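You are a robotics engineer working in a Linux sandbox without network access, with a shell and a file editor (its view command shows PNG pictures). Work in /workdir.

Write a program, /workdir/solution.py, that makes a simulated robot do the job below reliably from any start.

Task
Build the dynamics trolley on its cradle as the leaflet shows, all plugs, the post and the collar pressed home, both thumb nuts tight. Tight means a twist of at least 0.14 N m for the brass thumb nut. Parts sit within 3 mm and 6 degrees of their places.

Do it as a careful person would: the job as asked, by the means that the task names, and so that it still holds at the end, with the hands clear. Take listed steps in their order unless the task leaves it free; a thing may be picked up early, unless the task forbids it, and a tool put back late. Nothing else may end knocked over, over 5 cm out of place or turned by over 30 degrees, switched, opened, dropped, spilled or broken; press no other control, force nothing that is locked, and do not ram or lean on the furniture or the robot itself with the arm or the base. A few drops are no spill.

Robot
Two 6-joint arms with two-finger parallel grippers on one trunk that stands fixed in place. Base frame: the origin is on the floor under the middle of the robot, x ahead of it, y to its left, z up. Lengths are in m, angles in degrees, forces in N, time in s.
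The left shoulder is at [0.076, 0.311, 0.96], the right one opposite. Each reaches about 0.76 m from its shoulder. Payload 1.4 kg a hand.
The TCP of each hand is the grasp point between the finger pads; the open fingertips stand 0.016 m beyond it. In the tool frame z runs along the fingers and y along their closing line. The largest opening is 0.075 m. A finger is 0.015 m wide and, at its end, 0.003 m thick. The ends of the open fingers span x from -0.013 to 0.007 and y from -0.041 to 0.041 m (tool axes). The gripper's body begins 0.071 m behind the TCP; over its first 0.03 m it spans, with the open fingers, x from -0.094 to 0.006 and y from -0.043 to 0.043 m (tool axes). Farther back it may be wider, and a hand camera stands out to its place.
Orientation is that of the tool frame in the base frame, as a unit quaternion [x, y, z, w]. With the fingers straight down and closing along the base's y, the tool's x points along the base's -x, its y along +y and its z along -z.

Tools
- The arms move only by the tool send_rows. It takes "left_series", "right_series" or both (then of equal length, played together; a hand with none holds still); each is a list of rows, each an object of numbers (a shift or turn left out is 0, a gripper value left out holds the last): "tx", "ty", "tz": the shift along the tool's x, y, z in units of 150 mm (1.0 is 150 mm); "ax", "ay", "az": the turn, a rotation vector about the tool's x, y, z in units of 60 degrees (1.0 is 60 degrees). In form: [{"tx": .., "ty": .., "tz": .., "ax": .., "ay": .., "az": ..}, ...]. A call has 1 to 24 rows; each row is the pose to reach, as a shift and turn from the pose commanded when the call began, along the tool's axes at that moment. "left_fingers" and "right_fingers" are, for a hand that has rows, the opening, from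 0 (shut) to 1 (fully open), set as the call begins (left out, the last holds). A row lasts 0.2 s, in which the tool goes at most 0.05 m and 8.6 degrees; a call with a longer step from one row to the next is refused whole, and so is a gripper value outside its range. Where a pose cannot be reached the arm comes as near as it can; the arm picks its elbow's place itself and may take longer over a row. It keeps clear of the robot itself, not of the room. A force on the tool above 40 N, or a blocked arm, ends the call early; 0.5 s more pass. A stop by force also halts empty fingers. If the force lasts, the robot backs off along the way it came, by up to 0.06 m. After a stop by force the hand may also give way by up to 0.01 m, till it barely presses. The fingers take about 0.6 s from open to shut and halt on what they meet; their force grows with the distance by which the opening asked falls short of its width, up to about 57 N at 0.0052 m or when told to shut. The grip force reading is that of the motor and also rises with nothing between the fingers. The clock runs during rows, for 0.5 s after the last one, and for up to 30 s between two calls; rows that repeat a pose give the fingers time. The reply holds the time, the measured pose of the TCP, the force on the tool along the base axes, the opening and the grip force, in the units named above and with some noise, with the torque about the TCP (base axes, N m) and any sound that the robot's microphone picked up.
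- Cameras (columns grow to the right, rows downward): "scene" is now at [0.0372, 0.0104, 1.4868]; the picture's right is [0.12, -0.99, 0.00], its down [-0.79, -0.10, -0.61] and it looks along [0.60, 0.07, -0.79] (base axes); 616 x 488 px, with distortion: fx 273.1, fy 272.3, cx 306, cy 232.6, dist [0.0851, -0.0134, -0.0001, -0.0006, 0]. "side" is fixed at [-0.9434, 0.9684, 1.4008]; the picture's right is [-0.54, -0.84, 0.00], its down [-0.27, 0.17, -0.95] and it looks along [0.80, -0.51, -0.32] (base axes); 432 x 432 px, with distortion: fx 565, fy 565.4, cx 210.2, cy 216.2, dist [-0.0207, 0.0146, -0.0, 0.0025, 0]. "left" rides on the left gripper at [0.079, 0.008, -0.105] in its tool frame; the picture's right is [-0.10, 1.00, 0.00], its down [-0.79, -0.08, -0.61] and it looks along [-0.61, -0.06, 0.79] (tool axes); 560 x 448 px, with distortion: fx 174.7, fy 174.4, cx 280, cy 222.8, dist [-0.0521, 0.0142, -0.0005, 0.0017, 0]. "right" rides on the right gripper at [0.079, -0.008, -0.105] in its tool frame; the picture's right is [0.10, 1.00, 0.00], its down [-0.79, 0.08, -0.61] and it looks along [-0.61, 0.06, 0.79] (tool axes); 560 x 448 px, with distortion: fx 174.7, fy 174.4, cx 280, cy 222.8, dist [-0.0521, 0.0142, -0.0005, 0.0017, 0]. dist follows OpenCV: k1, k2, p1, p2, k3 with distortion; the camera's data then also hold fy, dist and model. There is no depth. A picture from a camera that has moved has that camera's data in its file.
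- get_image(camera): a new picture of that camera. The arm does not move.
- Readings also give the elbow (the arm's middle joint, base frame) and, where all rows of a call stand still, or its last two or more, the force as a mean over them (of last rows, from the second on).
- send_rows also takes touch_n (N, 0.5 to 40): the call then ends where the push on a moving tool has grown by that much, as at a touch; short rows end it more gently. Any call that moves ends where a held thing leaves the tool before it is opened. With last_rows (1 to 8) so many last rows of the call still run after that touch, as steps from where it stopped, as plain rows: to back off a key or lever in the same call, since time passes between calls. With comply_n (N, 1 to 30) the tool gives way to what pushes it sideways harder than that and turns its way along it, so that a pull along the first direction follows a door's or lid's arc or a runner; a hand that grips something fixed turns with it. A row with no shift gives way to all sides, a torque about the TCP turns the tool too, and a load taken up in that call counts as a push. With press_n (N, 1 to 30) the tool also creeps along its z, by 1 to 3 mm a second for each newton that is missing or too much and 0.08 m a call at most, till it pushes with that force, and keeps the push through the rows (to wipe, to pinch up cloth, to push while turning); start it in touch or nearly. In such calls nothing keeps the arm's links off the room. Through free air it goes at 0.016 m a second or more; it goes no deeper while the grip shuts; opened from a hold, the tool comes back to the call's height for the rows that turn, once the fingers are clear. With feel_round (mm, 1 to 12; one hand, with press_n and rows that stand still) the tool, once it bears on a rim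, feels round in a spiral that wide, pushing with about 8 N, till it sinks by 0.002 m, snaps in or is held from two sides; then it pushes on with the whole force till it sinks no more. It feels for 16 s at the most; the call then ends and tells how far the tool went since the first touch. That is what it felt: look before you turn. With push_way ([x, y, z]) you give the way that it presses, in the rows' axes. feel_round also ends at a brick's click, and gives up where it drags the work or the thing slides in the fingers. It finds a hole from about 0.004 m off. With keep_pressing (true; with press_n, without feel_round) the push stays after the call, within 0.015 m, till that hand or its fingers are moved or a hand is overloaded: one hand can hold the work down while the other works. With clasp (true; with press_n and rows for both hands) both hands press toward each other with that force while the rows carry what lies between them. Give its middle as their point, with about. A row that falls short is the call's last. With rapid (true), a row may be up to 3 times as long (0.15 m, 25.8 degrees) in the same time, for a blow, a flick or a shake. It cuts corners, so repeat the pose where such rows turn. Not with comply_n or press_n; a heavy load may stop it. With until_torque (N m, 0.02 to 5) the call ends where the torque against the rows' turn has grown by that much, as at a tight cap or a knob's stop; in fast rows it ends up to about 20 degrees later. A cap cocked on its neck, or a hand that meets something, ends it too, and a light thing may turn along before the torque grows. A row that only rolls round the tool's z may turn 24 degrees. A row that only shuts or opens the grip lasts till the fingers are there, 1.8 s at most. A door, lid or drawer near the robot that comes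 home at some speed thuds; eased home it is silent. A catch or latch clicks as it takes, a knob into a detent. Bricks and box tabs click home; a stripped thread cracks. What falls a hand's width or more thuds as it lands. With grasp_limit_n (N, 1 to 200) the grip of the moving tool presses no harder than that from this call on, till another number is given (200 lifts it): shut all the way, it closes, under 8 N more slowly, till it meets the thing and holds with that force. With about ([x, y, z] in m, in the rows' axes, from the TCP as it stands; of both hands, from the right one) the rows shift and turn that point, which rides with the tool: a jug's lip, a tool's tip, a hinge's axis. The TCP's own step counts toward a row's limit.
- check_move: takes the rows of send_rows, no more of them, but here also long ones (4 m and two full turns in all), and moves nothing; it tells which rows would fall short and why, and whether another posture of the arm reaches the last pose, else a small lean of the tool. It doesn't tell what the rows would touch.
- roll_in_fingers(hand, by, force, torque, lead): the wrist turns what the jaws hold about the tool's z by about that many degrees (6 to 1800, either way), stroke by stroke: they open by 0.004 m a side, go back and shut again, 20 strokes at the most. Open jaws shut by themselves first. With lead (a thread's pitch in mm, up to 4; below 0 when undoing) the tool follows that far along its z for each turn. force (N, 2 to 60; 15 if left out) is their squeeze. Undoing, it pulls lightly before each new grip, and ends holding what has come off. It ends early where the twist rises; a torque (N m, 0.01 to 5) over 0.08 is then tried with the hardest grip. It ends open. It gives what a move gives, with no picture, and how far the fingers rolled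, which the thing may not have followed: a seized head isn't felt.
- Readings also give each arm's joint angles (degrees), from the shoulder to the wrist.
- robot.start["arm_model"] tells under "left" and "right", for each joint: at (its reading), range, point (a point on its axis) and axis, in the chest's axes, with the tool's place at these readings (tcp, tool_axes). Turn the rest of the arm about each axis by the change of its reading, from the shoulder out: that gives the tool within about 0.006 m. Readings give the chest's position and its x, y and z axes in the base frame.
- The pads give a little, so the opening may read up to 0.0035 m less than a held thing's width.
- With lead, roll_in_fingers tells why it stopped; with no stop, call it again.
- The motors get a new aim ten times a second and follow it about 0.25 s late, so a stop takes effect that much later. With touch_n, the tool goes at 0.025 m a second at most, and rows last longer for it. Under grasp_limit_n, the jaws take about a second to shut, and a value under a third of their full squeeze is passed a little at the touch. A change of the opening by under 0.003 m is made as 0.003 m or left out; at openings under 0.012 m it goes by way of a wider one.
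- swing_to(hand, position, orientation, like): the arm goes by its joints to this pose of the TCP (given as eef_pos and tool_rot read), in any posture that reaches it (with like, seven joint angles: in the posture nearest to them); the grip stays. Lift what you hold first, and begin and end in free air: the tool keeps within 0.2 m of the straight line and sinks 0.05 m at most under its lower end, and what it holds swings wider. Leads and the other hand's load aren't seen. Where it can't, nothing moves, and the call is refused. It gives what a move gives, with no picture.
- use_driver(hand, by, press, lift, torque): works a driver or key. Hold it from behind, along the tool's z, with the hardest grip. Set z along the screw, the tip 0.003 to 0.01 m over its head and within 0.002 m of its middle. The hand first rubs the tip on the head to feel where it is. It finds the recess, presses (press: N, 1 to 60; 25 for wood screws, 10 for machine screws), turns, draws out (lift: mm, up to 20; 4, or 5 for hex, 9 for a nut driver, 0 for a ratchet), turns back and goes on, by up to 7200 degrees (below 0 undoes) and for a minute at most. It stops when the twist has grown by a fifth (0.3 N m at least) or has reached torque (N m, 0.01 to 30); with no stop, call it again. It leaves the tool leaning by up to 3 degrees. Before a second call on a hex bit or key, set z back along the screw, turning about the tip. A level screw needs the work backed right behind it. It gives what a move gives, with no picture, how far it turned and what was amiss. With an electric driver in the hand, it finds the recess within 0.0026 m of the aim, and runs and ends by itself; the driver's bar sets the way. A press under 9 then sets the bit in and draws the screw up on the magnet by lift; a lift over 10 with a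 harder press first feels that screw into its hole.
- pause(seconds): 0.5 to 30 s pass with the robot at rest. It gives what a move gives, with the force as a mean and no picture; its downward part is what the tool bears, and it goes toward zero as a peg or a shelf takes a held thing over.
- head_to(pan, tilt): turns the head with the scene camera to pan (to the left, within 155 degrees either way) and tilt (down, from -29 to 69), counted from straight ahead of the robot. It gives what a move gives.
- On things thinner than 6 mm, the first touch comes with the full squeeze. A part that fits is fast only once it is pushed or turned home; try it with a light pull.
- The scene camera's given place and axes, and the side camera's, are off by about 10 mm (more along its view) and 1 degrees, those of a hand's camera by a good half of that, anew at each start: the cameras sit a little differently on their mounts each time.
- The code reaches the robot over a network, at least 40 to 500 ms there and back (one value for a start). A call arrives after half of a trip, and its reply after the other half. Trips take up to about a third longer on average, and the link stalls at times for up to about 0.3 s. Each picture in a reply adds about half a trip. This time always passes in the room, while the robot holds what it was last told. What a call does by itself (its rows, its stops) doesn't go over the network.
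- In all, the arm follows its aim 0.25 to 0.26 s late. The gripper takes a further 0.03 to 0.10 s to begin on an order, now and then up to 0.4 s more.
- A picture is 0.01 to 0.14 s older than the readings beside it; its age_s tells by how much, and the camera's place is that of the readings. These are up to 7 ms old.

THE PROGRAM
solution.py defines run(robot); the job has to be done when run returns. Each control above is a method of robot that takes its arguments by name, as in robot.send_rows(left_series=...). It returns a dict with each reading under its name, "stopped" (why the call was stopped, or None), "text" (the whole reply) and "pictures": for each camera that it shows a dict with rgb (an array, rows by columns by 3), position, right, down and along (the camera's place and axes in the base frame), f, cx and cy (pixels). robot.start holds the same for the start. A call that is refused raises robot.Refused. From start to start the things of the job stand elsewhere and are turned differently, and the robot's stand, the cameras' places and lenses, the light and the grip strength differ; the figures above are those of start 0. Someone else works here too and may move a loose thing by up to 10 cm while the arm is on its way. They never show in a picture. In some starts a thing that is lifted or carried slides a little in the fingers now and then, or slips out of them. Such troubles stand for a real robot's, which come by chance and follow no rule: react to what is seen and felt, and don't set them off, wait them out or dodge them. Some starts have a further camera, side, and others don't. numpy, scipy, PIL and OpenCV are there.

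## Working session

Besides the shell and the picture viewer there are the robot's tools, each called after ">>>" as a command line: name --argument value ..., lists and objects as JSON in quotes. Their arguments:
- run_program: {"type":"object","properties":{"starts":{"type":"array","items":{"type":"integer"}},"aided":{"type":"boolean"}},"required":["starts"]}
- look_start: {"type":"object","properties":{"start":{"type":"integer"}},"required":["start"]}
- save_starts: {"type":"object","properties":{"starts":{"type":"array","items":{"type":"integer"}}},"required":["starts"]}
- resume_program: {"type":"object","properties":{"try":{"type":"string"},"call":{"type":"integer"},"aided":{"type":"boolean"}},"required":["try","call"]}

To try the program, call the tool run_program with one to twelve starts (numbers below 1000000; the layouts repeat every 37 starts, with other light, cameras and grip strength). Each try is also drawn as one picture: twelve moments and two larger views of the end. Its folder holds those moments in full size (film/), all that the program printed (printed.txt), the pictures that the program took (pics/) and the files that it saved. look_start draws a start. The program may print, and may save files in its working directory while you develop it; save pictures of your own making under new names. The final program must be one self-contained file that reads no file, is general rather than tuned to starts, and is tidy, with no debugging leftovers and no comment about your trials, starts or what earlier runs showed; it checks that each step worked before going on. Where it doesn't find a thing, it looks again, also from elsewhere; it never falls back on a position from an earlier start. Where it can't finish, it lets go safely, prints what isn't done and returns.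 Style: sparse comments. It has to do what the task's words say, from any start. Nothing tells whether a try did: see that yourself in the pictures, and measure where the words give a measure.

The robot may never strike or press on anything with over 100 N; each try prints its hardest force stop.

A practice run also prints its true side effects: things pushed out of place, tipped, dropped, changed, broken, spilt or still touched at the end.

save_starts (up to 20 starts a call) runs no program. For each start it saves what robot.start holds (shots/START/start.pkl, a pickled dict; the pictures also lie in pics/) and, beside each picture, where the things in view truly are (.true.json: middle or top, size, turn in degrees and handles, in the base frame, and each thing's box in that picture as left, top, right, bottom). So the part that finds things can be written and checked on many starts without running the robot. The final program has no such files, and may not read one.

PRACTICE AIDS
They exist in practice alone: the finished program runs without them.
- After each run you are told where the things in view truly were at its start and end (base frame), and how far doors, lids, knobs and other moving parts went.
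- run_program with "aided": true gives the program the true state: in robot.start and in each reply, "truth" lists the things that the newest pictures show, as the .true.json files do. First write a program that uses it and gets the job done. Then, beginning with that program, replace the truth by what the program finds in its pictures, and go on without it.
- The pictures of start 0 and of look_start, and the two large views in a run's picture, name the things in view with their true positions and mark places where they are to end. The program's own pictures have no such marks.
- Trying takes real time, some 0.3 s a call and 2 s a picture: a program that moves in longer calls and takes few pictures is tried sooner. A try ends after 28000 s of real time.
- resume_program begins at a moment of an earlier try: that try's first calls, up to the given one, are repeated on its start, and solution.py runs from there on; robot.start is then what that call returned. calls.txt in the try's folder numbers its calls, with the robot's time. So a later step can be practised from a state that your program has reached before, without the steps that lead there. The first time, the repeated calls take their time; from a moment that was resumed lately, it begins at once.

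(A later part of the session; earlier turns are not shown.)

```bash
cd /workdir && cat src/i_plan.py src/k_turn.py src/l_run.py
```

```text
Grip = collections.namedtuple('Grip', 'hand pose width')
PAD = np.array([(x, 0, z) for x in np.arange(-9.7, 5.6) for z in np.arange(-9.5, 16) if x > -4.5 - (16 - z)])
TIPS = np.array([(-4.7, 0, 16), (5.8, 0, 16)])
PLAY = 7.0


def make_grips(kind):
    """Tool poses in the part's frame with their widths, costs that grow as the hold gets poorer, and a thinned choice."""
    grips = []
    for frame, half, axes in kind.holds:
        for k, degrees, flip in itertools.product(map('xyz'.index, axes), range(0, 360, 10), BOTH):
            closing = flip * np.eye(3)[k]
            ahead = turn(np.eye(3)[k], degrees)[:3, :3] @ np.eye(3)[k - 1]
            facing = np.eye(4)
            facing[:3, :3] = np.c_[np.cross(closing, ahead), closing, ahead]
            reach = np.abs(ahead) @ half
            depths = np.arange(min(reach + 2.5, 13), max(3 - reach, -13), -0.5)
            points = hand_points('left', 2 * half[k] + 4)
            points = points[(points[:, 2] > -25) | (np.arange(len(points)) % 5 == 0)]
            for aside in (1, -2, -5, 4) if len(depths) else ():
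                tools = facing @ np.array([at(aside, 0, depth - 16) for depth in depths])
                deepest = bisect.bisect(tools, False, key=lambda T: kind.shape.distance(apply(frame @ T, points), 3).min() > 1.2)
                for n, T in enumerate(tools[deepest::5 if reach < 9 else 7]):
                    pad = apply(T, PAD)
                    pad = pad[(np.abs(pad) <= np.maximum(half, 2.5)).all(1)]
                    if len(pad) >= 17 and kind.shape.distance(apply(frame @ T, points), 3).min() > 1.2:
                        lever = np.cross(apply(frame, pad.mean(0)) - kind.shape.centre, frame[:3, k])
                        cost = 70 / len(pad) + 0.025 * norm(lever * (1, 1, 1 if kind.flips else 0.3)) + 0.05 * abs(aside - 1)
                        grips.append((frame @ T, 2 * half[k], cost, degrees % 30 == 0 and aside == 1 and n % 2 == 0))
    return tuple(map(np.array, zip(*grips)))


class Stand:
    """How well a hand, with each of some grips, gets at a part in a given pose."""

    def __init__(self, cell, hand, part, pose, grips, widths, lift, strain, rocked=False):
        self.cell, self.hand, self.part, self.widths = cell, hand, part, widths
        self.lifts = np.array([at(z=z) for z in np.arange(0, lift + 8, 8.0)])
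        self.tools = pose @ part.kind.same @ grips[:, None]
        room = np.minimum(hand.room(self.tools), hand.room(self.lifts[-1] @ self.tools))
        for x, y in itertools.product(BOTH, BOTH) if rocked and part.kind.corner.any() else ():
            room = np.minimum(room, hand.room(self.lifts[-1] @ pose @ part.kind.rocked(x, y) @ inv(pose) @ self.tools) + 3)
        lean = np.degrees(np.arccos(np.clip(-self.tools[..., 2, 2], -1, 1)))
        self.costs = np.where((room > 3) & (lean < 82), strain * (lean / 40) ** 2 + 0.12 * np.maximum(16 - room, 0), np.inf)
        i, s = np.nonzero(self.costs < np.inf)
        if len(i):
            gaps = cell.gaps(self.tools[i, s], hand_points(hand.name, widths[i] + PLAY, False), 5, [part])
            self.costs[i, s] += np.where(gaps > 1, 0.1 * (5 - gaps), np.inf)
            self.costs += 0.01 * np.nan_to_num(np.abs(np.degrees(hand.chain.solve(self.tools)[..., 5]))) / 3
        self.checked = np.zeros(self.costs.shape, bool)

    def best(self, i):
        """The cost and the tool's pose for one grip, after a close check of the clearance."""
        while True:
            s = self.costs[i].argmin()
            if self.checked[i, s] or self.costs[i, s] == np.inf:
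                return self.costs[i, s], self.tools[i, s]
            points = hand_points(self.hand.name, self.widths[i] + PLAY)
            gap = self.cell.gaps(self.lifts @ self.tools[i, s], points, 5, [self.part]).min()
            self.costs[i, s] += 0.1 * (5 - gap) ** 2 if gap > 1 else np.inf
            self.checked[i, s] = True

    def choice(self, extra, count):
        """The best grips here, no two alike."""
        found = []
        for i in np.argsort(self.costs.min(1) + extra):
            if len(found) >= count or self.costs[i].min() == np.inf:
                break
            unlike = np.abs(self.tools[found, 0, :3] - self.tools[i, 0, :3]) * (25, 25, 25, 1)
            if (unlike.max((1, 2)) > 5.5).all() and self.best(i)[0] < np.inf:
                found.append(i)
        return found


class Planner(Finder):
    """Chooses the grips that bring a part to its seat, from hand to hand if need be."""

    HANDOVER = 3.0

    def plan(self, part, holding=None, whim=0.0):
        """Returns a cost and the grips in turn. holding is the grip in which the part already is; whim varies the choice."""
        kind, seat = part.kind, part.carrier.pose @ part.place
        poses, widths, costs, plain = kind.grips
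        costs = costs + whim * self.belief.random.random(len(costs))
        if holding:
            poses, widths = np.r_[poses, [holding.pose]], np.r_[widths, holding.width]
            costs, plain = np.r_[costs, 0], np.r_[plain, False]
        strain = 1.5 if kind.pressed else 1.0
        seats = {h: Stand(self, h, part, seat, poses, widths, part.travel + 10, strain, True) for h in self.hands}
        queue, order, starts, best = [], itertools.count(), {}, (np.inf, None)
        if holding:
            best = seats[holding.hand].best(len(poses) - 1)[0], [holding]
            starts[holding.hand] = [(0.0, len(poses) - 1, holding)]
        for hand in () if holding else self.hands:
            pick = Stand(self, hand, part, part.pose, poses, widths, 24, 0.5)

            def start(i):
                cost, tool = pick.best(i)
                return cost + costs[i], i, Grip(hand, inv(part.pose) @ tool, widths[i])

            floor = pick.costs.min(1) + seats[hand].costs.min(1) + costs
            for i in np.argsort(floor):
                if floor[i] < best[0] and start(i)[0] + seats[hand].best(i)[0] < best[0]:
                    best = start(i)[0] + seats[hand].best(i)[0], [start(i)[2]]
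            if best[0] > self.HANDOVER + 2:
                starts[hand] = [start(i) for i in pick.choice(costs, 70)]
        if best[0] < self.HANDOVER + 2:
            return best
        ends = {h: seats[h].choice(costs, 70) for h in self.hands}
        least = {h: min([seats[h].best(i)[0] + costs[i] for i in ends[h]], default=np.inf) for h in self.hands}
        rest = {h: self.HANDOVER + min(least[self.other(h)], least[h] + self.HANDOVER + 0.4) for h in self.hands}
        for hand, options in starts.items():
            for cost, i, grip in options:
                heapq.heappush(queue, (cost + rest[hand], next(order), cost, i, [grip], False))
        middle = np.flatnonzero(plain & (costs < 1.6))
        same = kind.same[::2] if kind.round else kind.same
        done = set()
        while queue and queue[0][0] < best[0] and len(done) < 150:
            _, _, cost, i, chain, last = heapq.heappop(queue)
            grip = chain[-1]
            if not last and (grip.hand, i) in done:
                continue
            if len(chain) > 1 and (self.hands_gap(*chain[-2:]) < 2.5 or self.meeting(part, *chain[-2:]) is None):
                continue
            if last:
                return cost, chain
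            done.add((grip.hand, i))
            taker = self.other(grip.hand)
            others = np.union1d(middle if len(chain) < 3 else [], ends[taker]).astype(int)
            tools = same @ poses[others, None]
            gaps = self.rough_gaps(grip, taker, tools, widths[others])
            for n, j in enumerate(others):
                for s in np.argsort(-gaps[n])[:3]:
                    if gaps[n, s] > 2.5:
                        total = cost + self.HANDOVER + costs[j] + 0.15 * (8 - gaps[n, s])
                        longer = chain + [Grip(taker, tools[n, s], widths[j])]
                        if j in ends[taker]:
                            whole = total + seats[taker].best(j)[0]
                            heapq.heappush(queue, (whole, next(order), whole, j, longer, True))
                        if len(chain) < 3:
                            heapq.heappush(queue, (total + rest[taker], next(order), total, j, longer, False))
        return best

    @staticmethod
    def rough_gaps(grip, taker, tools, widths):
        """Distances between a hand that grips and the other hand at many poses."""
        gaps = np.full(tools.shape[:2], -1.0)
        n, s = np.nonzero(tools[..., :3, 2] @ grip.pose[:3, 2] < 0.6)
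        shape = hand_shape(grip.hand.name, round(grip.width + PLAY / 2))
        for fine, stride in ((False, 1), (True, 7)):
            if len(n):
                points = hand_points(taker.name, widths[n] + PLAY / 2, fine)[:, ::stride]
                gaps[n, s] = shape.distance(apply(inv(grip.pose) @ tools[n, s], points), 8).min(1)
                n, s = n[gaps[n, s] > 2.5], s[gaps[n, s] > 2.5]
        return gaps

    @staticmethod
    def hands_gap(first, second):
        """The least distance between two hands on one part, as either opens and backs away."""
        backing, least = np.array([at(z=-z) for z in (0, 10, 22, 40)]), 8
        for one, two in ((first, second), (second, first)):
            points = apply(inv(one.pose) @ two.pose @ backing, hand_points(two.hand.name, two.width + PLAY))
            least = min(least, hand_shape(one.hand.name, round(one.width)).distance(points, 8).min())
            if least < 2.5:
                break
        return least

    def meeting(self, part, giver, taker):
        """A pose of the part over the free table at which both hands hold it at ease, or None."""
        random = np.random.default_rng(1)
        poses = np.tile(np.eye(4), (2500, 1, 1))
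        poses[:, :3, :3] = Rotation.random(len(poses), random).as_matrix()
        poses[:, :3, 3] = random.uniform((-170, -60, 130), (-100, 60, 260), (len(poses), 3)) + self.cradle.pose[:3, 3] * (1, 0.5, 1)
        room = np.minimum(giver.hand.room(poses @ giver.pose), taker.hand.room(poses @ taker.pose))
        good = np.flatnonzero(room > 10)
        poses, room = poses[good], room[good]
        for grip in (giver, taker) if len(good) else ():
            room = np.minimum(room, grip.hand.room(poses @ grip.pose @ at(z=-45)))
        for k in np.argsort(0.05 * poses[:, 2, 3] - np.minimum(room, 28))[:25]:
            tools = [poses[k] @ grip.pose for grip in (giver, taker)]
            free = min(self.gaps(T, hand_points(grip.hand.name, 75), 25, [part]) for T, grip in zip(tools, (giver, taker)))
            joints = giver.hand.joints(tools[0]), taker.hand.joints(tools[1])
            if room[k] > 10 and free >= 25 and self.arms_gap(giver.hand, *joints, 30, links_only=True) >= 20:
                return poses[k]
        return None
class Turner(Fitter):
    """Screws the thumb nuts down."""

    THREAD, FULL_TURN, NOTCH = 5.8, 2150, 15
    # The twist is taken well over the 0.14 N m that are asked, since the joints feel it only roughly.
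    SQUEEZE, TIGHT = 42, 0.22

    def strokes(self, nut, seat):
        """A hand, and its grips in the seat's frame along the longest clockwise stroke that it can make."""
        poses, widths, costs, _ = nut.kind.grips
        chosen = np.flatnonzero((poses[:, 2, 2] < -0.3) & (costs < costs.min() + 1))
        best, count = (-np.inf, None, None), len(nut.kind.same)
        for hand in self.hands:
            stand = Stand(self, hand, nut, seat, poses[chosen], widths[chosen] + 4, 6, 1)
            for n, i in enumerate(chosen):
                ring = np.tile(stand.costs[n], 2)
                for first, length in itertools.product(range(count), range(4, 12)):
                    merit = length - 1.5 * ring[first:first + length].max() - 2 * costs[i]
                    if merit > best[0]:
                        tools = stand.tools[n, (first + np.arange(length)[::-1]) % count]
                        gap = self.gaps(tools, hand_points(hand.name, widths[i] + PLAY + 4), 6.5, [nut]).min()
                        steady = np.abs(np.diff(hand.joints(tools), axis=0)).max() < 1
                        merit -= 0.7 * (6.5 - gap)
                        if steady and gap > 2.5 and merit > best[0]:
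                            best = merit, hand, inv(seat) @ tools
        if best[1] is None:
            raise Trouble('no hand can turn the nut')
        return best[1:]

    def nut_place(self, nut, turned):
        return at(z=-self.THREAD * min(turned / self.FULL_TURN, 1)) @ nut.place

    def arc(self, hand, nut, grips, advance):
        """Joint angles along a stroke, which follows the thread and bears down a little."""
        places = [self.nut_place(nut, nut.turned + advance * k) for k in range(len(grips))]
        return list(hand.joints(at(z=-0.5) @ nut.carrier.pose @ np.array(places) @ grips))

    def twists(self, hand, nut, path):
        """Makes a stroke by half notches and yields the clockwise twist that the joints give at each."""
        for before, q in zip(path, path[1:]):
            for half in np.linspace(before, q, 5)[1:].reshape(2, 2, 6):
                self.follow(hand, list(half), free=False)
                yield (hand.torque + np.cross(hand.pose[:3, 3] - nut.pose[:3, 3], hand.force) / 1000)[2]

    def tighten(self, nut):
        hand, grips = self.strokes(nut, nut.carrier.pose @ self.nut_place(nut, np.inf))
        width, sweep = nut.kind.grips[1][0], self.NOTCH * (len(grips) - 1)
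        self.approach(nut, Grip(hand, grips[0], width + 4))
        self.slide(hand, nut.pose @ grips[0], 7, opening=width + PLAY + 4)

        def rewind():
            self.relax(hand, width + PLAY + 4)
            self.follow(hand, self.arc(hand, nut, grips, 0)[-2::-1])

        def take_hold():
            nut.local = self.nut_place(nut, nut.turned)
            if nut.turned % 500 < sweep:
                self.look(hand, *self.surroundings(nut))
            tool = nut.pose @ grips[0]
            self.settle(hand, tool, apply(tool, (0, 0, 12)), spread(1.3, 2), 3)
            self.shut(hand, nut, width, self.SQUEEZE)

        while nut.turned + sweep < self.FULL_TURN:
            take_hold()
            self.follow(hand, self.arc(hand, nut, grips, self.NOTCH)[1:], free=False)
            nut.turned += sweep
            rewind()
        # Strokes with open fingers tell how much of the twist is the joints' own friction.
        idle = []
        for _ in range(2):
            idle.append(list(self.twists(hand, nut, self.arc(hand, nut, grips, 0))))
            rewind()
        felt, limit, tight = [0], nut.turned + sweep + 450, False
        while nut.turned < limit and not tight:
            take_hold()
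            for twist, friction in zip(self.twists(hand, nut, self.arc(hand, nut, grips, self.NOTCH)), np.mean(idle, 0)):
                nut.turned += self.NOTCH / 2
                felt.append(twist - friction)
                tight = np.mean(felt[-2:]) > self.TIGHT + 0.08 * (nut.turned < self.FULL_TURN + 20)
                if tight:
                    break
            else:
                rewind()
        self.let_go(hand)
        nut.put(nut.carrier, self.nut_place(nut, np.inf), spread((0.3, 0.3, 2.5), 0.5))
        self.look(hand, *self.family(self.cradle))
        left = self.height(nut) + self.THREAD
        if not tight or left > 2.5:
            nut.turned = self.FULL_TURN * np.clip(1 - left / self.THREAD, 0, 0.9)
            raise Trouble('the nut is not tight')
        nut.put(nut.carrier, self.nut_place(nut, np.inf), spread(0.3, 0.5))
class Builder(Turner):
    """Works through the leaflet and deals with what goes wrong."""

    ATTEMPTS = 6

    def __init__(self, robot):
        super().__init__(robot)
        self.todo = list(STEPS)

    def bring(self, part, attempt):
        """Takes a part from wherever it is to its seat; returns the hands that have it in view."""
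        whim, grips = 0.5 * attempt, None
        if self.holder(part):
            if attempt % 3 != 2:
                _, grips = self.plan(part, self.grip_on(part), whim)
            if grips is None:
                self.set_down(part)
        if part.snapped:
            return []
        if grips is None:
            if attempt or not part.found:
                eye = self.refind(part)
                if self.is_home(part) or part.kind.pressed and self.is_started(part) and attempt < 3:
                    return [eye]
            _, grips = self.plan(part, None, whim)
            if grips is None and part.name == 'card':
                self.draw(part, whim)
                return self.bring(part, 3 * attempt)
            if grips is None:
                raise Trouble(f'no grip brings the {part.name} to its place')
            self.grasp(part, grips[0])
        for grip in grips[1:]:
            self.hand_over(part, grip)
        eyes = self.insert(part)
        self.release(part)
        return eyes

    def withdraw(self):
        """Gets both hands into free air, whatever they were doing."""
        for hand in self.hands:
            self.relax(hand)
            if not hand.synced:
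                with contextlib.suppress(Trouble):
                    self.swing(hand, hand.q + hand.bias)
            if hand.held and hand.held.parent is hand and not self.grips_something(hand):
                self.lose(hand.held, hand.pose[:3, 3])
            if hand.held and hand.held.parent is not hand:
                hand.held = None
        for hand in sorted(self.hands, key=lambda hand: hand.held is not None):
            other, part = self.other(hand), hand.held
            if not part and other.held and norm(hand.pose[:3, 3] - other.pose[:3, 3]) < 150:
                self.back_off(hand)
            elif part and (part.snapped or part.kind.pressed and self.is_started(part)):
                self.release(part)
            elif self.clearance(hand, [hand.q], 10)[0] < 10:
                if part:
                    self.slide(hand, at(z=part.travel + 10) @ hand.pose, 6, free=False)
                else:
                    self.let_go(hand)

    def persist(self, what, action):
        """Calls an action with the number of the attempt till it works."""
        for attempt in range(self.ATTEMPTS):
            try:
                if attempt:
                    self.withdraw()
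                return action(attempt)
            except FAULTS as trouble:
                print(f'{what.capitalize()}, attempt {attempt + 1}: {trouble}.')
        raise Trouble(f'{what} failed')

    def lean(self, card):
        """Lets the card go in a little aslant, as its slot allows, if the arms are too short to hold it upright there."""
        poses, widths, costs, _ = card.kind.grips
        for degrees, hand in itertools.product((0, 1.5, -1.5, 3, -3, 4.5, -4.5), self.hands):
            stand = Stand(self, hand, card, card.carrier.pose @ card.place @ turn(EX, degrees), poses, widths, card.travel + 18, 1)
            stand.costs[hand.room(stand.tools) < 12] = np.inf
            if len(stand.choice(costs, 6)) == 6:
                card.place = card.place @ turn(EX, degrees)
                return

    def mount(self, name, carrier, place, travel):
        part = self.current = min((p for p in self.parts if p.name == name and not p.seated), key=lambda p: not p.found)
        part.carrier, part.place, part.travel = next(b for b in self.things if b.name == carrier), place, travel

        if name == 'card':
            self.lean(part)

        def fit(attempt):
            eyes = self.bring(part, attempt) if not part.seated else []
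            if not part.seated:
                self.confirm(part, eyes)
            for eye in eyes[1:]:
                self.travel(eye, eye.home)

        self.persist(f'fitting the {name}', fit)
        if name == 'nut':
            self.persist('tightening the nut', lambda attempt: self.tighten(part))

    def build(self):
        self.persist('looking round', lambda attempt: self.survey())
        while self.todo:
            self.mount(*self.todo[0])
            del self.todo[0]
        self.persist('parking the hands', lambda attempt: self.park())

    def give_up(self):
        """Lays down what is held and takes the hands away, as far as that can be done."""
        def lay_down():
            for part in filter(self.holder, self.parts):
                self.set_down(part)

        for action in (self.withdraw, lay_down, self.park):
            try:
                action()
            except FAULTS as trouble:
                print(f'While clearing away: {trouble}.')


def run(robot):
    builder = Builder(robot)
    try:
        builder.build()
    except Trouble as trouble:
        builder.give_up()
        print(f'Stopped: {trouble}. Not done:', ', '.join(name for name, *_ in builder.todo) or 'parking the hands')
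    else:
        print('The trolley is built.')
```

```bash
cd /workdir && cat src/j_build.py
```

```text
class Handler(Planner):
    """Picks parts up, passes them on and lays them down."""

    def holder(self, part):
        return part.parent if part.parent in self.hands else None

    def grip_on(self, part):
        hand = part.parent
        return Grip(hand, inv(part.local), hand.width)

    def way_out(self, hand, tool, width):
        """An opening, and the direction in which the open fingers get clear most freely."""
        options, back = [], -tool[:3, 2]
        inward = unit((hand.chain.points[0] - tool[:3, 3]) * (1, 1, 0))
        for play, way in itertools.product((PLAY, PLAY + 4, PLAY + 10), unit(np.array([EZ, EZ + back, back, back + 0.6 * inward]))):
            opening = min(max(width + play, 13), 75)
            tools = np.array([at(*way * d) @ tool for d in range(0, 46, 5)])
            gaps = self.gaps(tools, hand_points(hand.name, opening), 7)
            options.append((gaps.min() + 0.5 * gaps.mean() + 0.3 * min(hand.room(tools).min(), 8), opening, way))
        return max(options, key=lambda option: option[0])[1:]

    def let_go(self, hand):
        hand.held = None
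        opening, way = self.way_out(hand, hand.pose, max(hand.width, hand.opening - PLAY))
        self.relax(hand, opening)
        self.slide(hand, at(*way * 40) @ hand.pose, 8)

    def back_off(self, hand):
        """Leaves a part to the other hand."""
        hand.held = None
        self.relax(hand, max(hand.width + PLAY, hand.opening, 13))
        self.slide(hand, hand.pose @ at(z=-55), 8)

    def shut(self, hand, part, width, squeeze):
        self.relax(hand, 0, grasp_limit_n=squeeze)
        hand.width, hand.emptied = width, False
        for _ in range(3):
            if hand.opening > width + 1:
                self.relax(hand)
        if not self.grips_something(hand) or hand.opening > width + 2:
            raise Trouble(f'the {hand.name} fingers missed the {part.name}')

    @staticmethod
    def grips_something(hand):
        return hand.opening > hand.width - 4.5 and not (hand.emptied and hand.opening < 3)

    def close_on(self, part, grip, way, squeeze=200):
        """Lines the open fingers up short of a part, goes in along the way and shuts them."""
        hand, tool = grip.hand, part.pose @ grip.pose
        near = at(*way * ((hand.pose[:3, 3] - tool[:3, 3]) @ way)) @ tool
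        self.settle(hand, near, apply(near, (0, 0, 12)), spread((1.2, 1.2, 2.5), 1.5), 3)
        self.slide(hand, tool, 6, free=False)
        if self.settle(hand, tool, apply(tool, (0, 0, 12)), spread((0.9, 0.9, 0.8), 1.5), 4) > 4:
            raise Trouble(f'the {hand.name} fingers do not get to the {part.name}')
        self.shut(hand, part, grip.width, squeeze)
        hand.held = part

    def approach(self, part, grip):
        """Brings the open fingers close to a part that stands still and makes sure that it is there; returns their way out."""
        hand = grip.hand
        opening, way = self.way_out(hand, part.pose @ grip.pose, grip.width)
        self.travel(hand, at(*way * 45) @ part.pose @ grip.pose, opening)
        first = self.look(hand, *self.surroundings(part), part).get(part, 0)
        if first >= part.kind.shows:
            self.slide(hand, at(*way * 18) @ part.pose @ grip.pose)
        if first < part.kind.shows or self.look(hand, *self.surroundings(part), part).get(part, 1) < part.kind.shows - 0.1:
            raise Trouble(f'the {part.name} is not where it was')
        return way

    def grasp(self, part, grip, squeeze=200):
        self.close_on(part, grip, self.approach(part, grip), squeeze)
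        part.loosen(spread((0.4, 0.4, 0.1), (0.3, 0.3, 1)))
        self.look(grip.hand, *self.surroundings(part), part)
        part.attach(grip.hand)
        part.loosen(spread(0.25, 0.7))
        self.slide(grip.hand, at(z=32) @ grip.hand.pose, 6, free=False)
        part.loosen(spread((0.5, 0.1, 0.5), (0.3, 1.5, 0.3)), grip.hand.pose)

    def draw(self, card, whim):
        """Takes a card that stands too far off for a square grip: pinched lightly at its top, it swings flat to the pads."""
        poses, widths, costs, _ = card.kind.grips
        top = card.shape.high[:, 2].max()
        bites = top - apply(poses, TIPS)[..., 2].min(1)
        chosen = (bites > 7) & (bites < 11) & (poses[:, 2, 2] < -0.8) & (poses[:, 2, 3] > top)
        extra = costs[chosen] + whim * self.belief.random.random(chosen.sum())
        for pitch, side, hand in itertools.product(range(10, 46, 5), BOTH, self.hands):
            askew, width = at(z=top - 4) @ turn(EX, side * pitch) @ at(z=4 - top), 2 + 8 * np.tan(np.radians(pitch))
            stand = Stand(self, hand, card, card.pose @ askew, poses[chosen], np.full(len(extra), width + 4), 32, 0.5)
            stand.costs[hand.room(stand.tools) < 10] = np.inf
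            for i in stand.choice(extra, 3):
                flat = Grip(hand, inv(card.pose @ askew) @ stand.best(i)[1], widths[0])
                if self.plan(card, flat)[1]:
                    self.grasp(card, Grip(hand, askew @ flat.pose, width), 10)
                    card.local = card.local @ askew
                    card.loosen(spread((1.5, 0.3, 1.5), (1, 3, 1)), hand.pose)
                    return self.shut(hand, card, flat.width, 200)
        raise Trouble('no hand gets at the card')

    def study(self, eyes, part, *others):
        """Looks at a held part and at other things, and follows the part if it has slid in the fingers."""
        hand = self.holder(part)
        if not self.grips_something(hand):
            raise Trouble(f'the {part.name} slipped out')
        for eye in eyes:
            self.look(eye, *others)
        guesses = [(part.local, spread((shift, 0.1, shift), (0.2, 3 * shift, 0.2))) for shift in (0.15, 2, 5)]
        guesses += [(at(z=10) @ turn(EY, a) @ at(z=-10) @ part.local, guesses[2][1]) for a in (-25, 25, -50, 50)]
        if self.locate(part, eyes, guesses, hand.pose) < 0.15 and len(eyes) > 1 and hand.opening < 3:
            hand.emptied = True
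            raise Trouble(f'the {part.name} does not show in the fingers')

    def hand_over(self, part, grip):
        giver, taker = self.holder(part), grip.hand
        pose = self.meeting(part, self.grip_on(part), grip)
        if pose is None:
            raise Trouble(f'the hands cannot meet at the {part.name}')
        waiting, opening = pose @ grip.pose @ at(z=-45), max(grip.width + PLAY, 13)
        self.travel(giver, pose @ inv(part.local))
        if self.route(taker, taker.joints(waiting)) is None:
            self.travel(taker, waiting, opening)
            self.travel(giver, pose @ inv(part.local), shoo=False)
        self.travel(taker, part.pose @ grip.pose @ at(z=-45), opening, shoo=False)
        self.study([giver, taker], part)
        if self.hands_gap(self.grip_on(part), grip) < 1:
            raise Trouble(f'the {part.name} has slid in the fingers')
        self.slide(taker, part.pose @ grip.pose @ at(z=-22))
        self.study([giver, taker], part)
        self.close_on(part, grip, -taker.pose[:3, 2])
        part.loosen(spread(0.3, 1))
        self.look(giver, part)
        self.look(taker, part)
        part.attach(taker)
        self.back_off(giver)
        part.loosen(spread(0.3, 1))
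        self.study([taker, giver], part)

    def set_down(self, part):
        """Lays a held part on a free spot of the table."""
        hand, kind = self.holder(part), part.kind
        near = self.table.shape.low[0, 0] + 55
        spots = np.array([(near + x, y, TABLE) for x in range(0, 150, 20) for y in range(-240, 241, 30)], float)
        free = self.gaps(np.eye(4), spots[:, None] + 12 * EZ, 150, [self.table]) - kind.shape.radius
        spots = spots[np.argsort(-np.minimum(free, 40) - 0.03 * hand.side * spots[:, 1])[:8]]
        rests = [rest @ same for rest in resting_poses(kind) for same in kind.same]
        hanging = turn(EY, 180) @ part.local
        rests.append(at(*-apply(hanging, kind.shape.centre) * (1, 1, 0)) @ hanging)
        points, options = np.vstack([self.load_points(hand), hand_points(hand.name, hand.opening + PLAY)]), []
        for rest in rests:
            tool = rest @ inv(part.local)
            tool = at(z=0.5 - apply(tool, points)[:, 2].min()) @ tool
            drop = apply(tool @ part.local, kind.shape.corners)[:, 2].min()
            tools = np.array([at(*spot) @ turn(EZ, yaw) @ tool for spot in spots for yaw in range(0, 360, 20)])
            room = np.minimum(hand.room(tools), hand.room(at(z=40) @ tools))
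            costs = 0.3 * drop + tool[2, 2] + 3 * (rest is rests[-1]) - 0.03 * np.minimum(room, 25)
            options += [(cost, T) for cost, T in zip(costs[room > 6], tools[room > 6])]
        for _, tool in sorted(options, key=lambda option: option[0])[:300]:
            if self.gaps(tool, points, 12, [self.table]) >= 12:
                self.travel(hand, at(z=35) @ tool)
                self.slide(hand, tool, 5, free=False)
                part.attach(self.table)
                return self.let_go(hand)
        raise Trouble(f'there is no room to lay the {part.name} down')


class Fitter(Handler):
    """Sets held parts into their seats."""

    def watch(self, hand, part, tool):
        """Takes the free hand's camera to where it sees the seat from another side; returns that hand."""
        other, point = self.other(hand), apply(tool @ part.local, part.shape.centre)
        self.send(other, [other.aim], 13)
        tools, sights, lengths = self.viewpoints(other, point, 130, 0.03)
        own = unit(point - (tool @ hand.mount)[:3, 3])
        merits = norm(np.cross(sights, own)) * norm(sights[:, :2]) ** 0.5 / lengths
        points = apply(tools, np.vstack([hand_points(other.name, other.opening, False), (-44, 0, -150), (-44, 0, -200)]))
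        merits *= (other.side * (points[..., 1] - point[1])).min(1) > -45
        for q in (hand.q, hand.joints(tool)):
            merits *= hand.shape.distance(apply(inv(hand.pose_at(q)), points), 25).min(1) >= 25
            merits *= norm(points[:, :, None] - hand.spheres(q)[8:]).min((1, 2)) > 70
        bodies, found = self.bodies(), []
        wanted = [bodies.index(b) for b in self.family(part.carrier) + [part]]
        for k in np.argsort(-merits)[:min(np.count_nonzero(merits), 300)]:
            q = other.joints(tools[k])
            if (all(norm(sights[k] - sights[j]) > 0.15 for _, j in found)
                    and all(self.arms_gap(other, q, p, 22) >= 22 for p in (hand.q, hand.joints(tool)))
                    and self.clearance(other, [q], 20)[0] >= 20):
                scene = [(b.shape, tools[k] if b is other else b.pose) for b in bodies]
                outline = Outline(other.picture, tools[k] @ other.camera.local, scene, wanted)
                mine = outline.body == wanted[-1]
                near = ~mine & (norm(outline.points - point) < 60)
                found.append((merits[k] * np.sqrt(mine.sum() * near.sum()) * lengths[k] ** 0.5, k))
                if len(found) == 10:
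                    break
        for _, k in sorted(found, reverse=True):
            path = self.route(other, other.joints(tools[k]), 0)
            if path:
                self.follow(other, path)
                return [other]
        return []

    def offset(self, part):
        """The part's shift off its seat along the world's axes, and its angle to it."""
        seats = part.carrier.pose @ part.place @ part.kind.same
        seat = seats[np.argmax((seats[:, :3, :3] * part.pose[:3, :3]).sum((1, 2)))]
        turned = rotvec(seat[:3, :3].T @ part.pose[:3, :3])
        return part.pose[:3, 3] - seat[:3, 3], np.degrees(norm(turned[:2] if part.kind.round else turned))

    def height(self, part):
        return self.offset(part)[0][2]

    def is_started(self, part):
        shift, degrees = self.offset(part)
        return norm(shift[:2]) < 3 and degrees < 12 and shift[2] < part.travel - 3

    def is_home(self, part):
        shift, degrees = self.offset(part)
        return norm(shift[:2]) < 4 and degrees < 6 and shift[2] < (1.5 if part.kind.pressed else 3)

    def release(self, part):
        hand = self.holder(part)
        part.attach(part.carrier)
        self.let_go(hand)

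    def insert(self, part):
        """Carries a held part to its seat and works it in; returns the hands that have it in view."""
        hand, grip = self.holder(part), self.grip_on(part)
        stand = Stand(self, hand, part, part.carrier.pose @ part.place, grip.pose[None], np.array([grip.width]), part.travel + 10, 1, True)
        cost, tool = stand.best(0)
        if cost == np.inf:
            raise Trouble(f'the {part.name} cannot be set in with this grip')
        part.place = inv(part.carrier.pose) @ tool @ part.local
        self.travel(hand, at(z=part.travel + 17) @ tool)
        eyes = [hand] + self.watch(hand, part, tool)
        for back, span in ((0, 2.5), (2.5, 5.5), (1.5, 3.5), (3.5, 7.5)):
            if self.enter(part, eyes, back, span) and self.push_home(part, eyes):
                return eyes
            self.relax(hand)
            if self.height(part) < part.travel - 5:
                self.slide(hand, at(z=part.travel - self.height(part)) @ hand.pose, 4, free=False)
            self.sink(part, part.travel + 11)
            part.loosen(spread((0.5, 0.1, 0.5), (0.3, 2, 0.3)), hand.pose)
        raise Trouble(f'the {part.name} does not go in')

    def feelers(self, part, way=(0, 0)):
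        """Joint moves that take a held part 1 mm up, to the side and along, each of which can be made while it rests on something."""
        J, joints = self.holder(part).jacobian((part.carrier.pose @ part.place)[:3, 3]), np.eye(6)
        up = joints[1] / J[2, 1]
        options = [(joints[j] - up * J[2, j]) * sign for j in (2, 3) for sign in BOTH]
        along = max((move for move in options if J[:2] @ move @ way >= 0),
                    key=lambda move: norm(J[:2] @ move) / (abs(move[1]) * (1 if move[1] * up[1] < 0 else 4) + 0.1))
        moves = np.array([up, joints[0] / norm(J[:2, 0]), along / norm(J[:2] @ along)])
        return moves, moves[1:] @ J[:2].T

    def sink(self, part, height):
        """Brings a held part to a height with the shoulder alone, which does not go astray at a touch."""
        hand = self.holder(part)
        change = self.feelers(part)[0][0] * (height - self.height(part))
        self.follow(hand, [hand.q + change / 2, hand.q + change], free=False)

    def enter(self, part, eyes, back, span):
        """Lines the part up so far back of its seat, lowers it and feels along for the way in."""
        hand, travel, corner = self.holder(part), part.travel, part.kind.corner
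        (up, _, _), (_, along) = self.feelers(part)
        shift, lean = np.r_[-back * along, travel], np.eye(4)
        if corner.any():
            # A block goes in with one corner low, which the walls then stop in the right place.
            seat = part.carrier.pose @ part.place
            ahead = np.copysign(1, along @ seat[:2, :2])
            shift, span, lean = np.r_[-2.2 * seat[:2, :2] @ ahead, travel], max(span, 6.5), part.kind.rocked(*ahead)

        def ready(height):
            return hand.pose_at(hand.joints(at(*shift) @ part.carrier.pose @ part.place @ lean @ inv(part.local)) + height * up)

        self.study(eyes, part, *self.family(self.cradle))
        self.slide(hand, ready(7 + 2 * corner.any()), 5, free=False)
        self.study(eyes, part, *self.family(self.cradle))
        tool = ready(6 + 2 * corner.any())
        self.settle(hand, tool, (tool @ part.local)[:3, 3], spread((0.55, 0.55, 1.8), 1.0), 6)
        self.sink(part, travel - 5.5)
        return self.has_entered(part) or self.feel_along(part, along, span) or self.has_entered(part)

    def has_entered(self, part):
        hand = self.holder(part)
        if self.height(part) > part.travel - 3.5:
            self.push(hand, -(6 if part.kind.pressed else 2.5) * EZ, part.pose[:3, 3])
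            self.relax(hand)
        return self.height(part) < part.travel - 3.5

    def feel_along(self, part, along, span, strokes=8):
        """Draws the resting part from side to side and slowly along; returns whether it dropped in."""
        hand, (moves, ways) = self.holder(part), self.feelers(part, along)
        start, drag, lag = ways[1] @ self.offset(part)[0][:2], 3.0, 0.0
        for k in range(1, strokes + 1):
            way = (-1) ** k
            goal = np.array([2.8 * way, start + span * k / strokes])
            gap = goal - ways @ self.offset(part)[0][:2]
            change = np.array([-5, gap[0] + way * drag, max(gap[1] + lag, 0)]) @ moves
            self.send(hand, [hand.q + hand.bias + change + np.sign(change) * hand.friction(hand.q)] * 2)
            shift = self.offset(part)[0]
            if shift[2] < part.travel - 4.5:
                return True
            gap = goal - ways @ shift[:2]
            drag, lag = np.clip(drag + 0.6 * way * gap[0], 0, 12), np.clip(lag + 0.6 * gap[1], -2, 8)
        return False

    def push_home(self, part, eyes):
        """Takes a part that has entered down to its seat; returns whether it may be let go."""
        hand = self.holder(part)
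        if self.height(part) > 5.5 or not part.kind.pressed:
            self.slide(hand, at(z=-1) @ part.carrier.pose @ part.place @ inv(part.local), 4, free=False)
        if part.kind.pressed:
            self.press(hand, part, part.pose[:3, 3])
            if part.snapped:
                return True
        else:
            self.push(hand, -3 * EZ, part.pose[:3, 3])
            self.relax(hand)
            if self.height(part) < part.kind.falls:
                return True
        part.loosen(spread((0.7, 0.2, 1.5), (0.5, 3, 0.5)), hand.pose)
        self.study(eyes, part, *self.family(self.cradle))
        return self.is_started(part) if part.kind.pressed else self.height(part) < part.kind.falls + 1

    def press(self, hand, part, point):
        """Pushes down on a part, ever harder, till it snaps home."""
        outward = unit((point - hand.chain.points[0]) * (1, 1, 0))
        for size in (11, 15, 19, 22, 25, 28):
            # The arm counts as blocked when its aim lies too deep; a push that leans outward needs less depth.
            for force in (size * (slant * outward - EZ) for slant in (0, 0.12, 0.25, -0.15)):
                aim = self.push_aim(hand, force, point)
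                depth = unstep(inv(hand.chain.pose(hand.q)) @ hand.chain.pose(aim))
                if norm(depth[:3]) < 215 and np.degrees(norm(depth[3:])) < 35 and hand.chain.room(aim, 17) > 1:
                    break
            else:
                break
            self.push(hand, force, point)
            if part.snapped or norm(hand.force) > 33:
                break
        for size in (1.5, 0):
            self.push(hand, -size * EZ, point)

    def poke(self, part, choice):
        """Presses a part that stands in its seat home with the fingertips."""
        top = (part.carrier.pose @ part.place)[:3, 3] + part.kind.shape.high[:, 2].max() * EZ
        opening, options = part.kind.poke, []
        leans = np.array([turn(EZ, yaw) @ turn(EY, 180 - lean) for yaw in range(0, 360, 15) for lean in range(-60, 61, 10)])
        ends = apply(leans, TIPS)
        lowest = np.where(np.abs(ends[:, :1, 2] - ends[:, 1:, 2]) < 1, ends.mean(1), ends[np.arange(len(ends)), ends[..., 2].argmin(1)])
        leans[:, :3, 3] = top - lowest
        for hand in self.hands:
            room = np.minimum(hand.room(leans), hand.room(at(z=30) @ leans))
            tools, room = leans[room > 4], room[room > 4]
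            if len(tools):
                gaps = self.gaps(tools, hand_points(hand.name, opening), 5, [part])
                costs = 2 * tools[:, 2, 2] - 0.03 * np.minimum(room, 20) - 0.2 * gaps + 0.002 * norm(top - hand.chain.points[0])
                costs += 0.1 * np.abs(hand.joints(tools)[:, 5]) + 0.5 * choice * self.belief.random.random(len(costs))
                options += [(cost, hand, T) for cost, T in zip(costs[gaps > 1.5], tools[gaps > 1.5])]
        if not options:
            raise Trouble(f'no fingertip gets at the {part.name}')
        _, hand, tool = min(options, key=lambda option: option[0])
        self.travel(hand, at(z=self.height(part) + 30) @ tool, 25)
        self.look(hand, *self.family(self.cradle))
        top_now = apply(part.pose, part.kind.shape.high[:, 2].max() * EZ)
        tool, point = at(*top_now - top) @ tool, apply(inv(tool), top)
        up = np.eye(6)[1] / hand.jacobian(top_now)[2, 1]
        ready = hand.pose_at(hand.joints(tool) + 6 * up)
        self.slide(hand, ready, 6, opening=opening)
        self.settle(hand, ready, apply(ready, point), spread((0.8, 0.8, 2), 2.5), 4)
        self.follow(hand, [hand.q - 5 * up, hand.q - 10 * up], free=False)
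        self.press(hand, part, apply(hand.pose, point))
        self.slide(hand, at(z=35) @ hand.pose, 8, free=False)
        self.relax(hand, 25)
        return hand

    def review(self, part, eyes):
        """Looks how a part has come to rest at its seat; returns how well it shows."""
        self.chassis.loosen(spread((0.3, 0.3, 0.05), (0.05, 0.05, 0.2)))
        for eye in eyes:
            self.look(eye, *self.surroundings(part))
        guesses = [(part.local, spread((0.7, 0.7, 1.5), 2)), (part.place, spread(0.5, 1)), (part.local, spread(4, 8))]
        return self.locate(part, eyes, guesses)

    def confirm(self, part, eyes):
        """Sees that a part which has been let go is home, and presses it again if it has not snapped."""
        score = 1 if part.snapped else self.review(part, eyes)
        for choice in range(2):
            if part.kind.pressed and not part.snapped and self.is_started(part):
                hand = self.poke(part, choice)
                score = 1 if part.snapped else self.review(part, [hand])
        if part.kind.pressed:
            home = part.snapped or self.is_home(part) and score > part.kind.shows
        else:
            home = self.is_home(part) or score < 0.3
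        if not home:
            raise Trouble(f'the {part.name} is not home')
        part.put(part.carrier, part.place, spread(0.4, 0.5))
        part.seated = True
```

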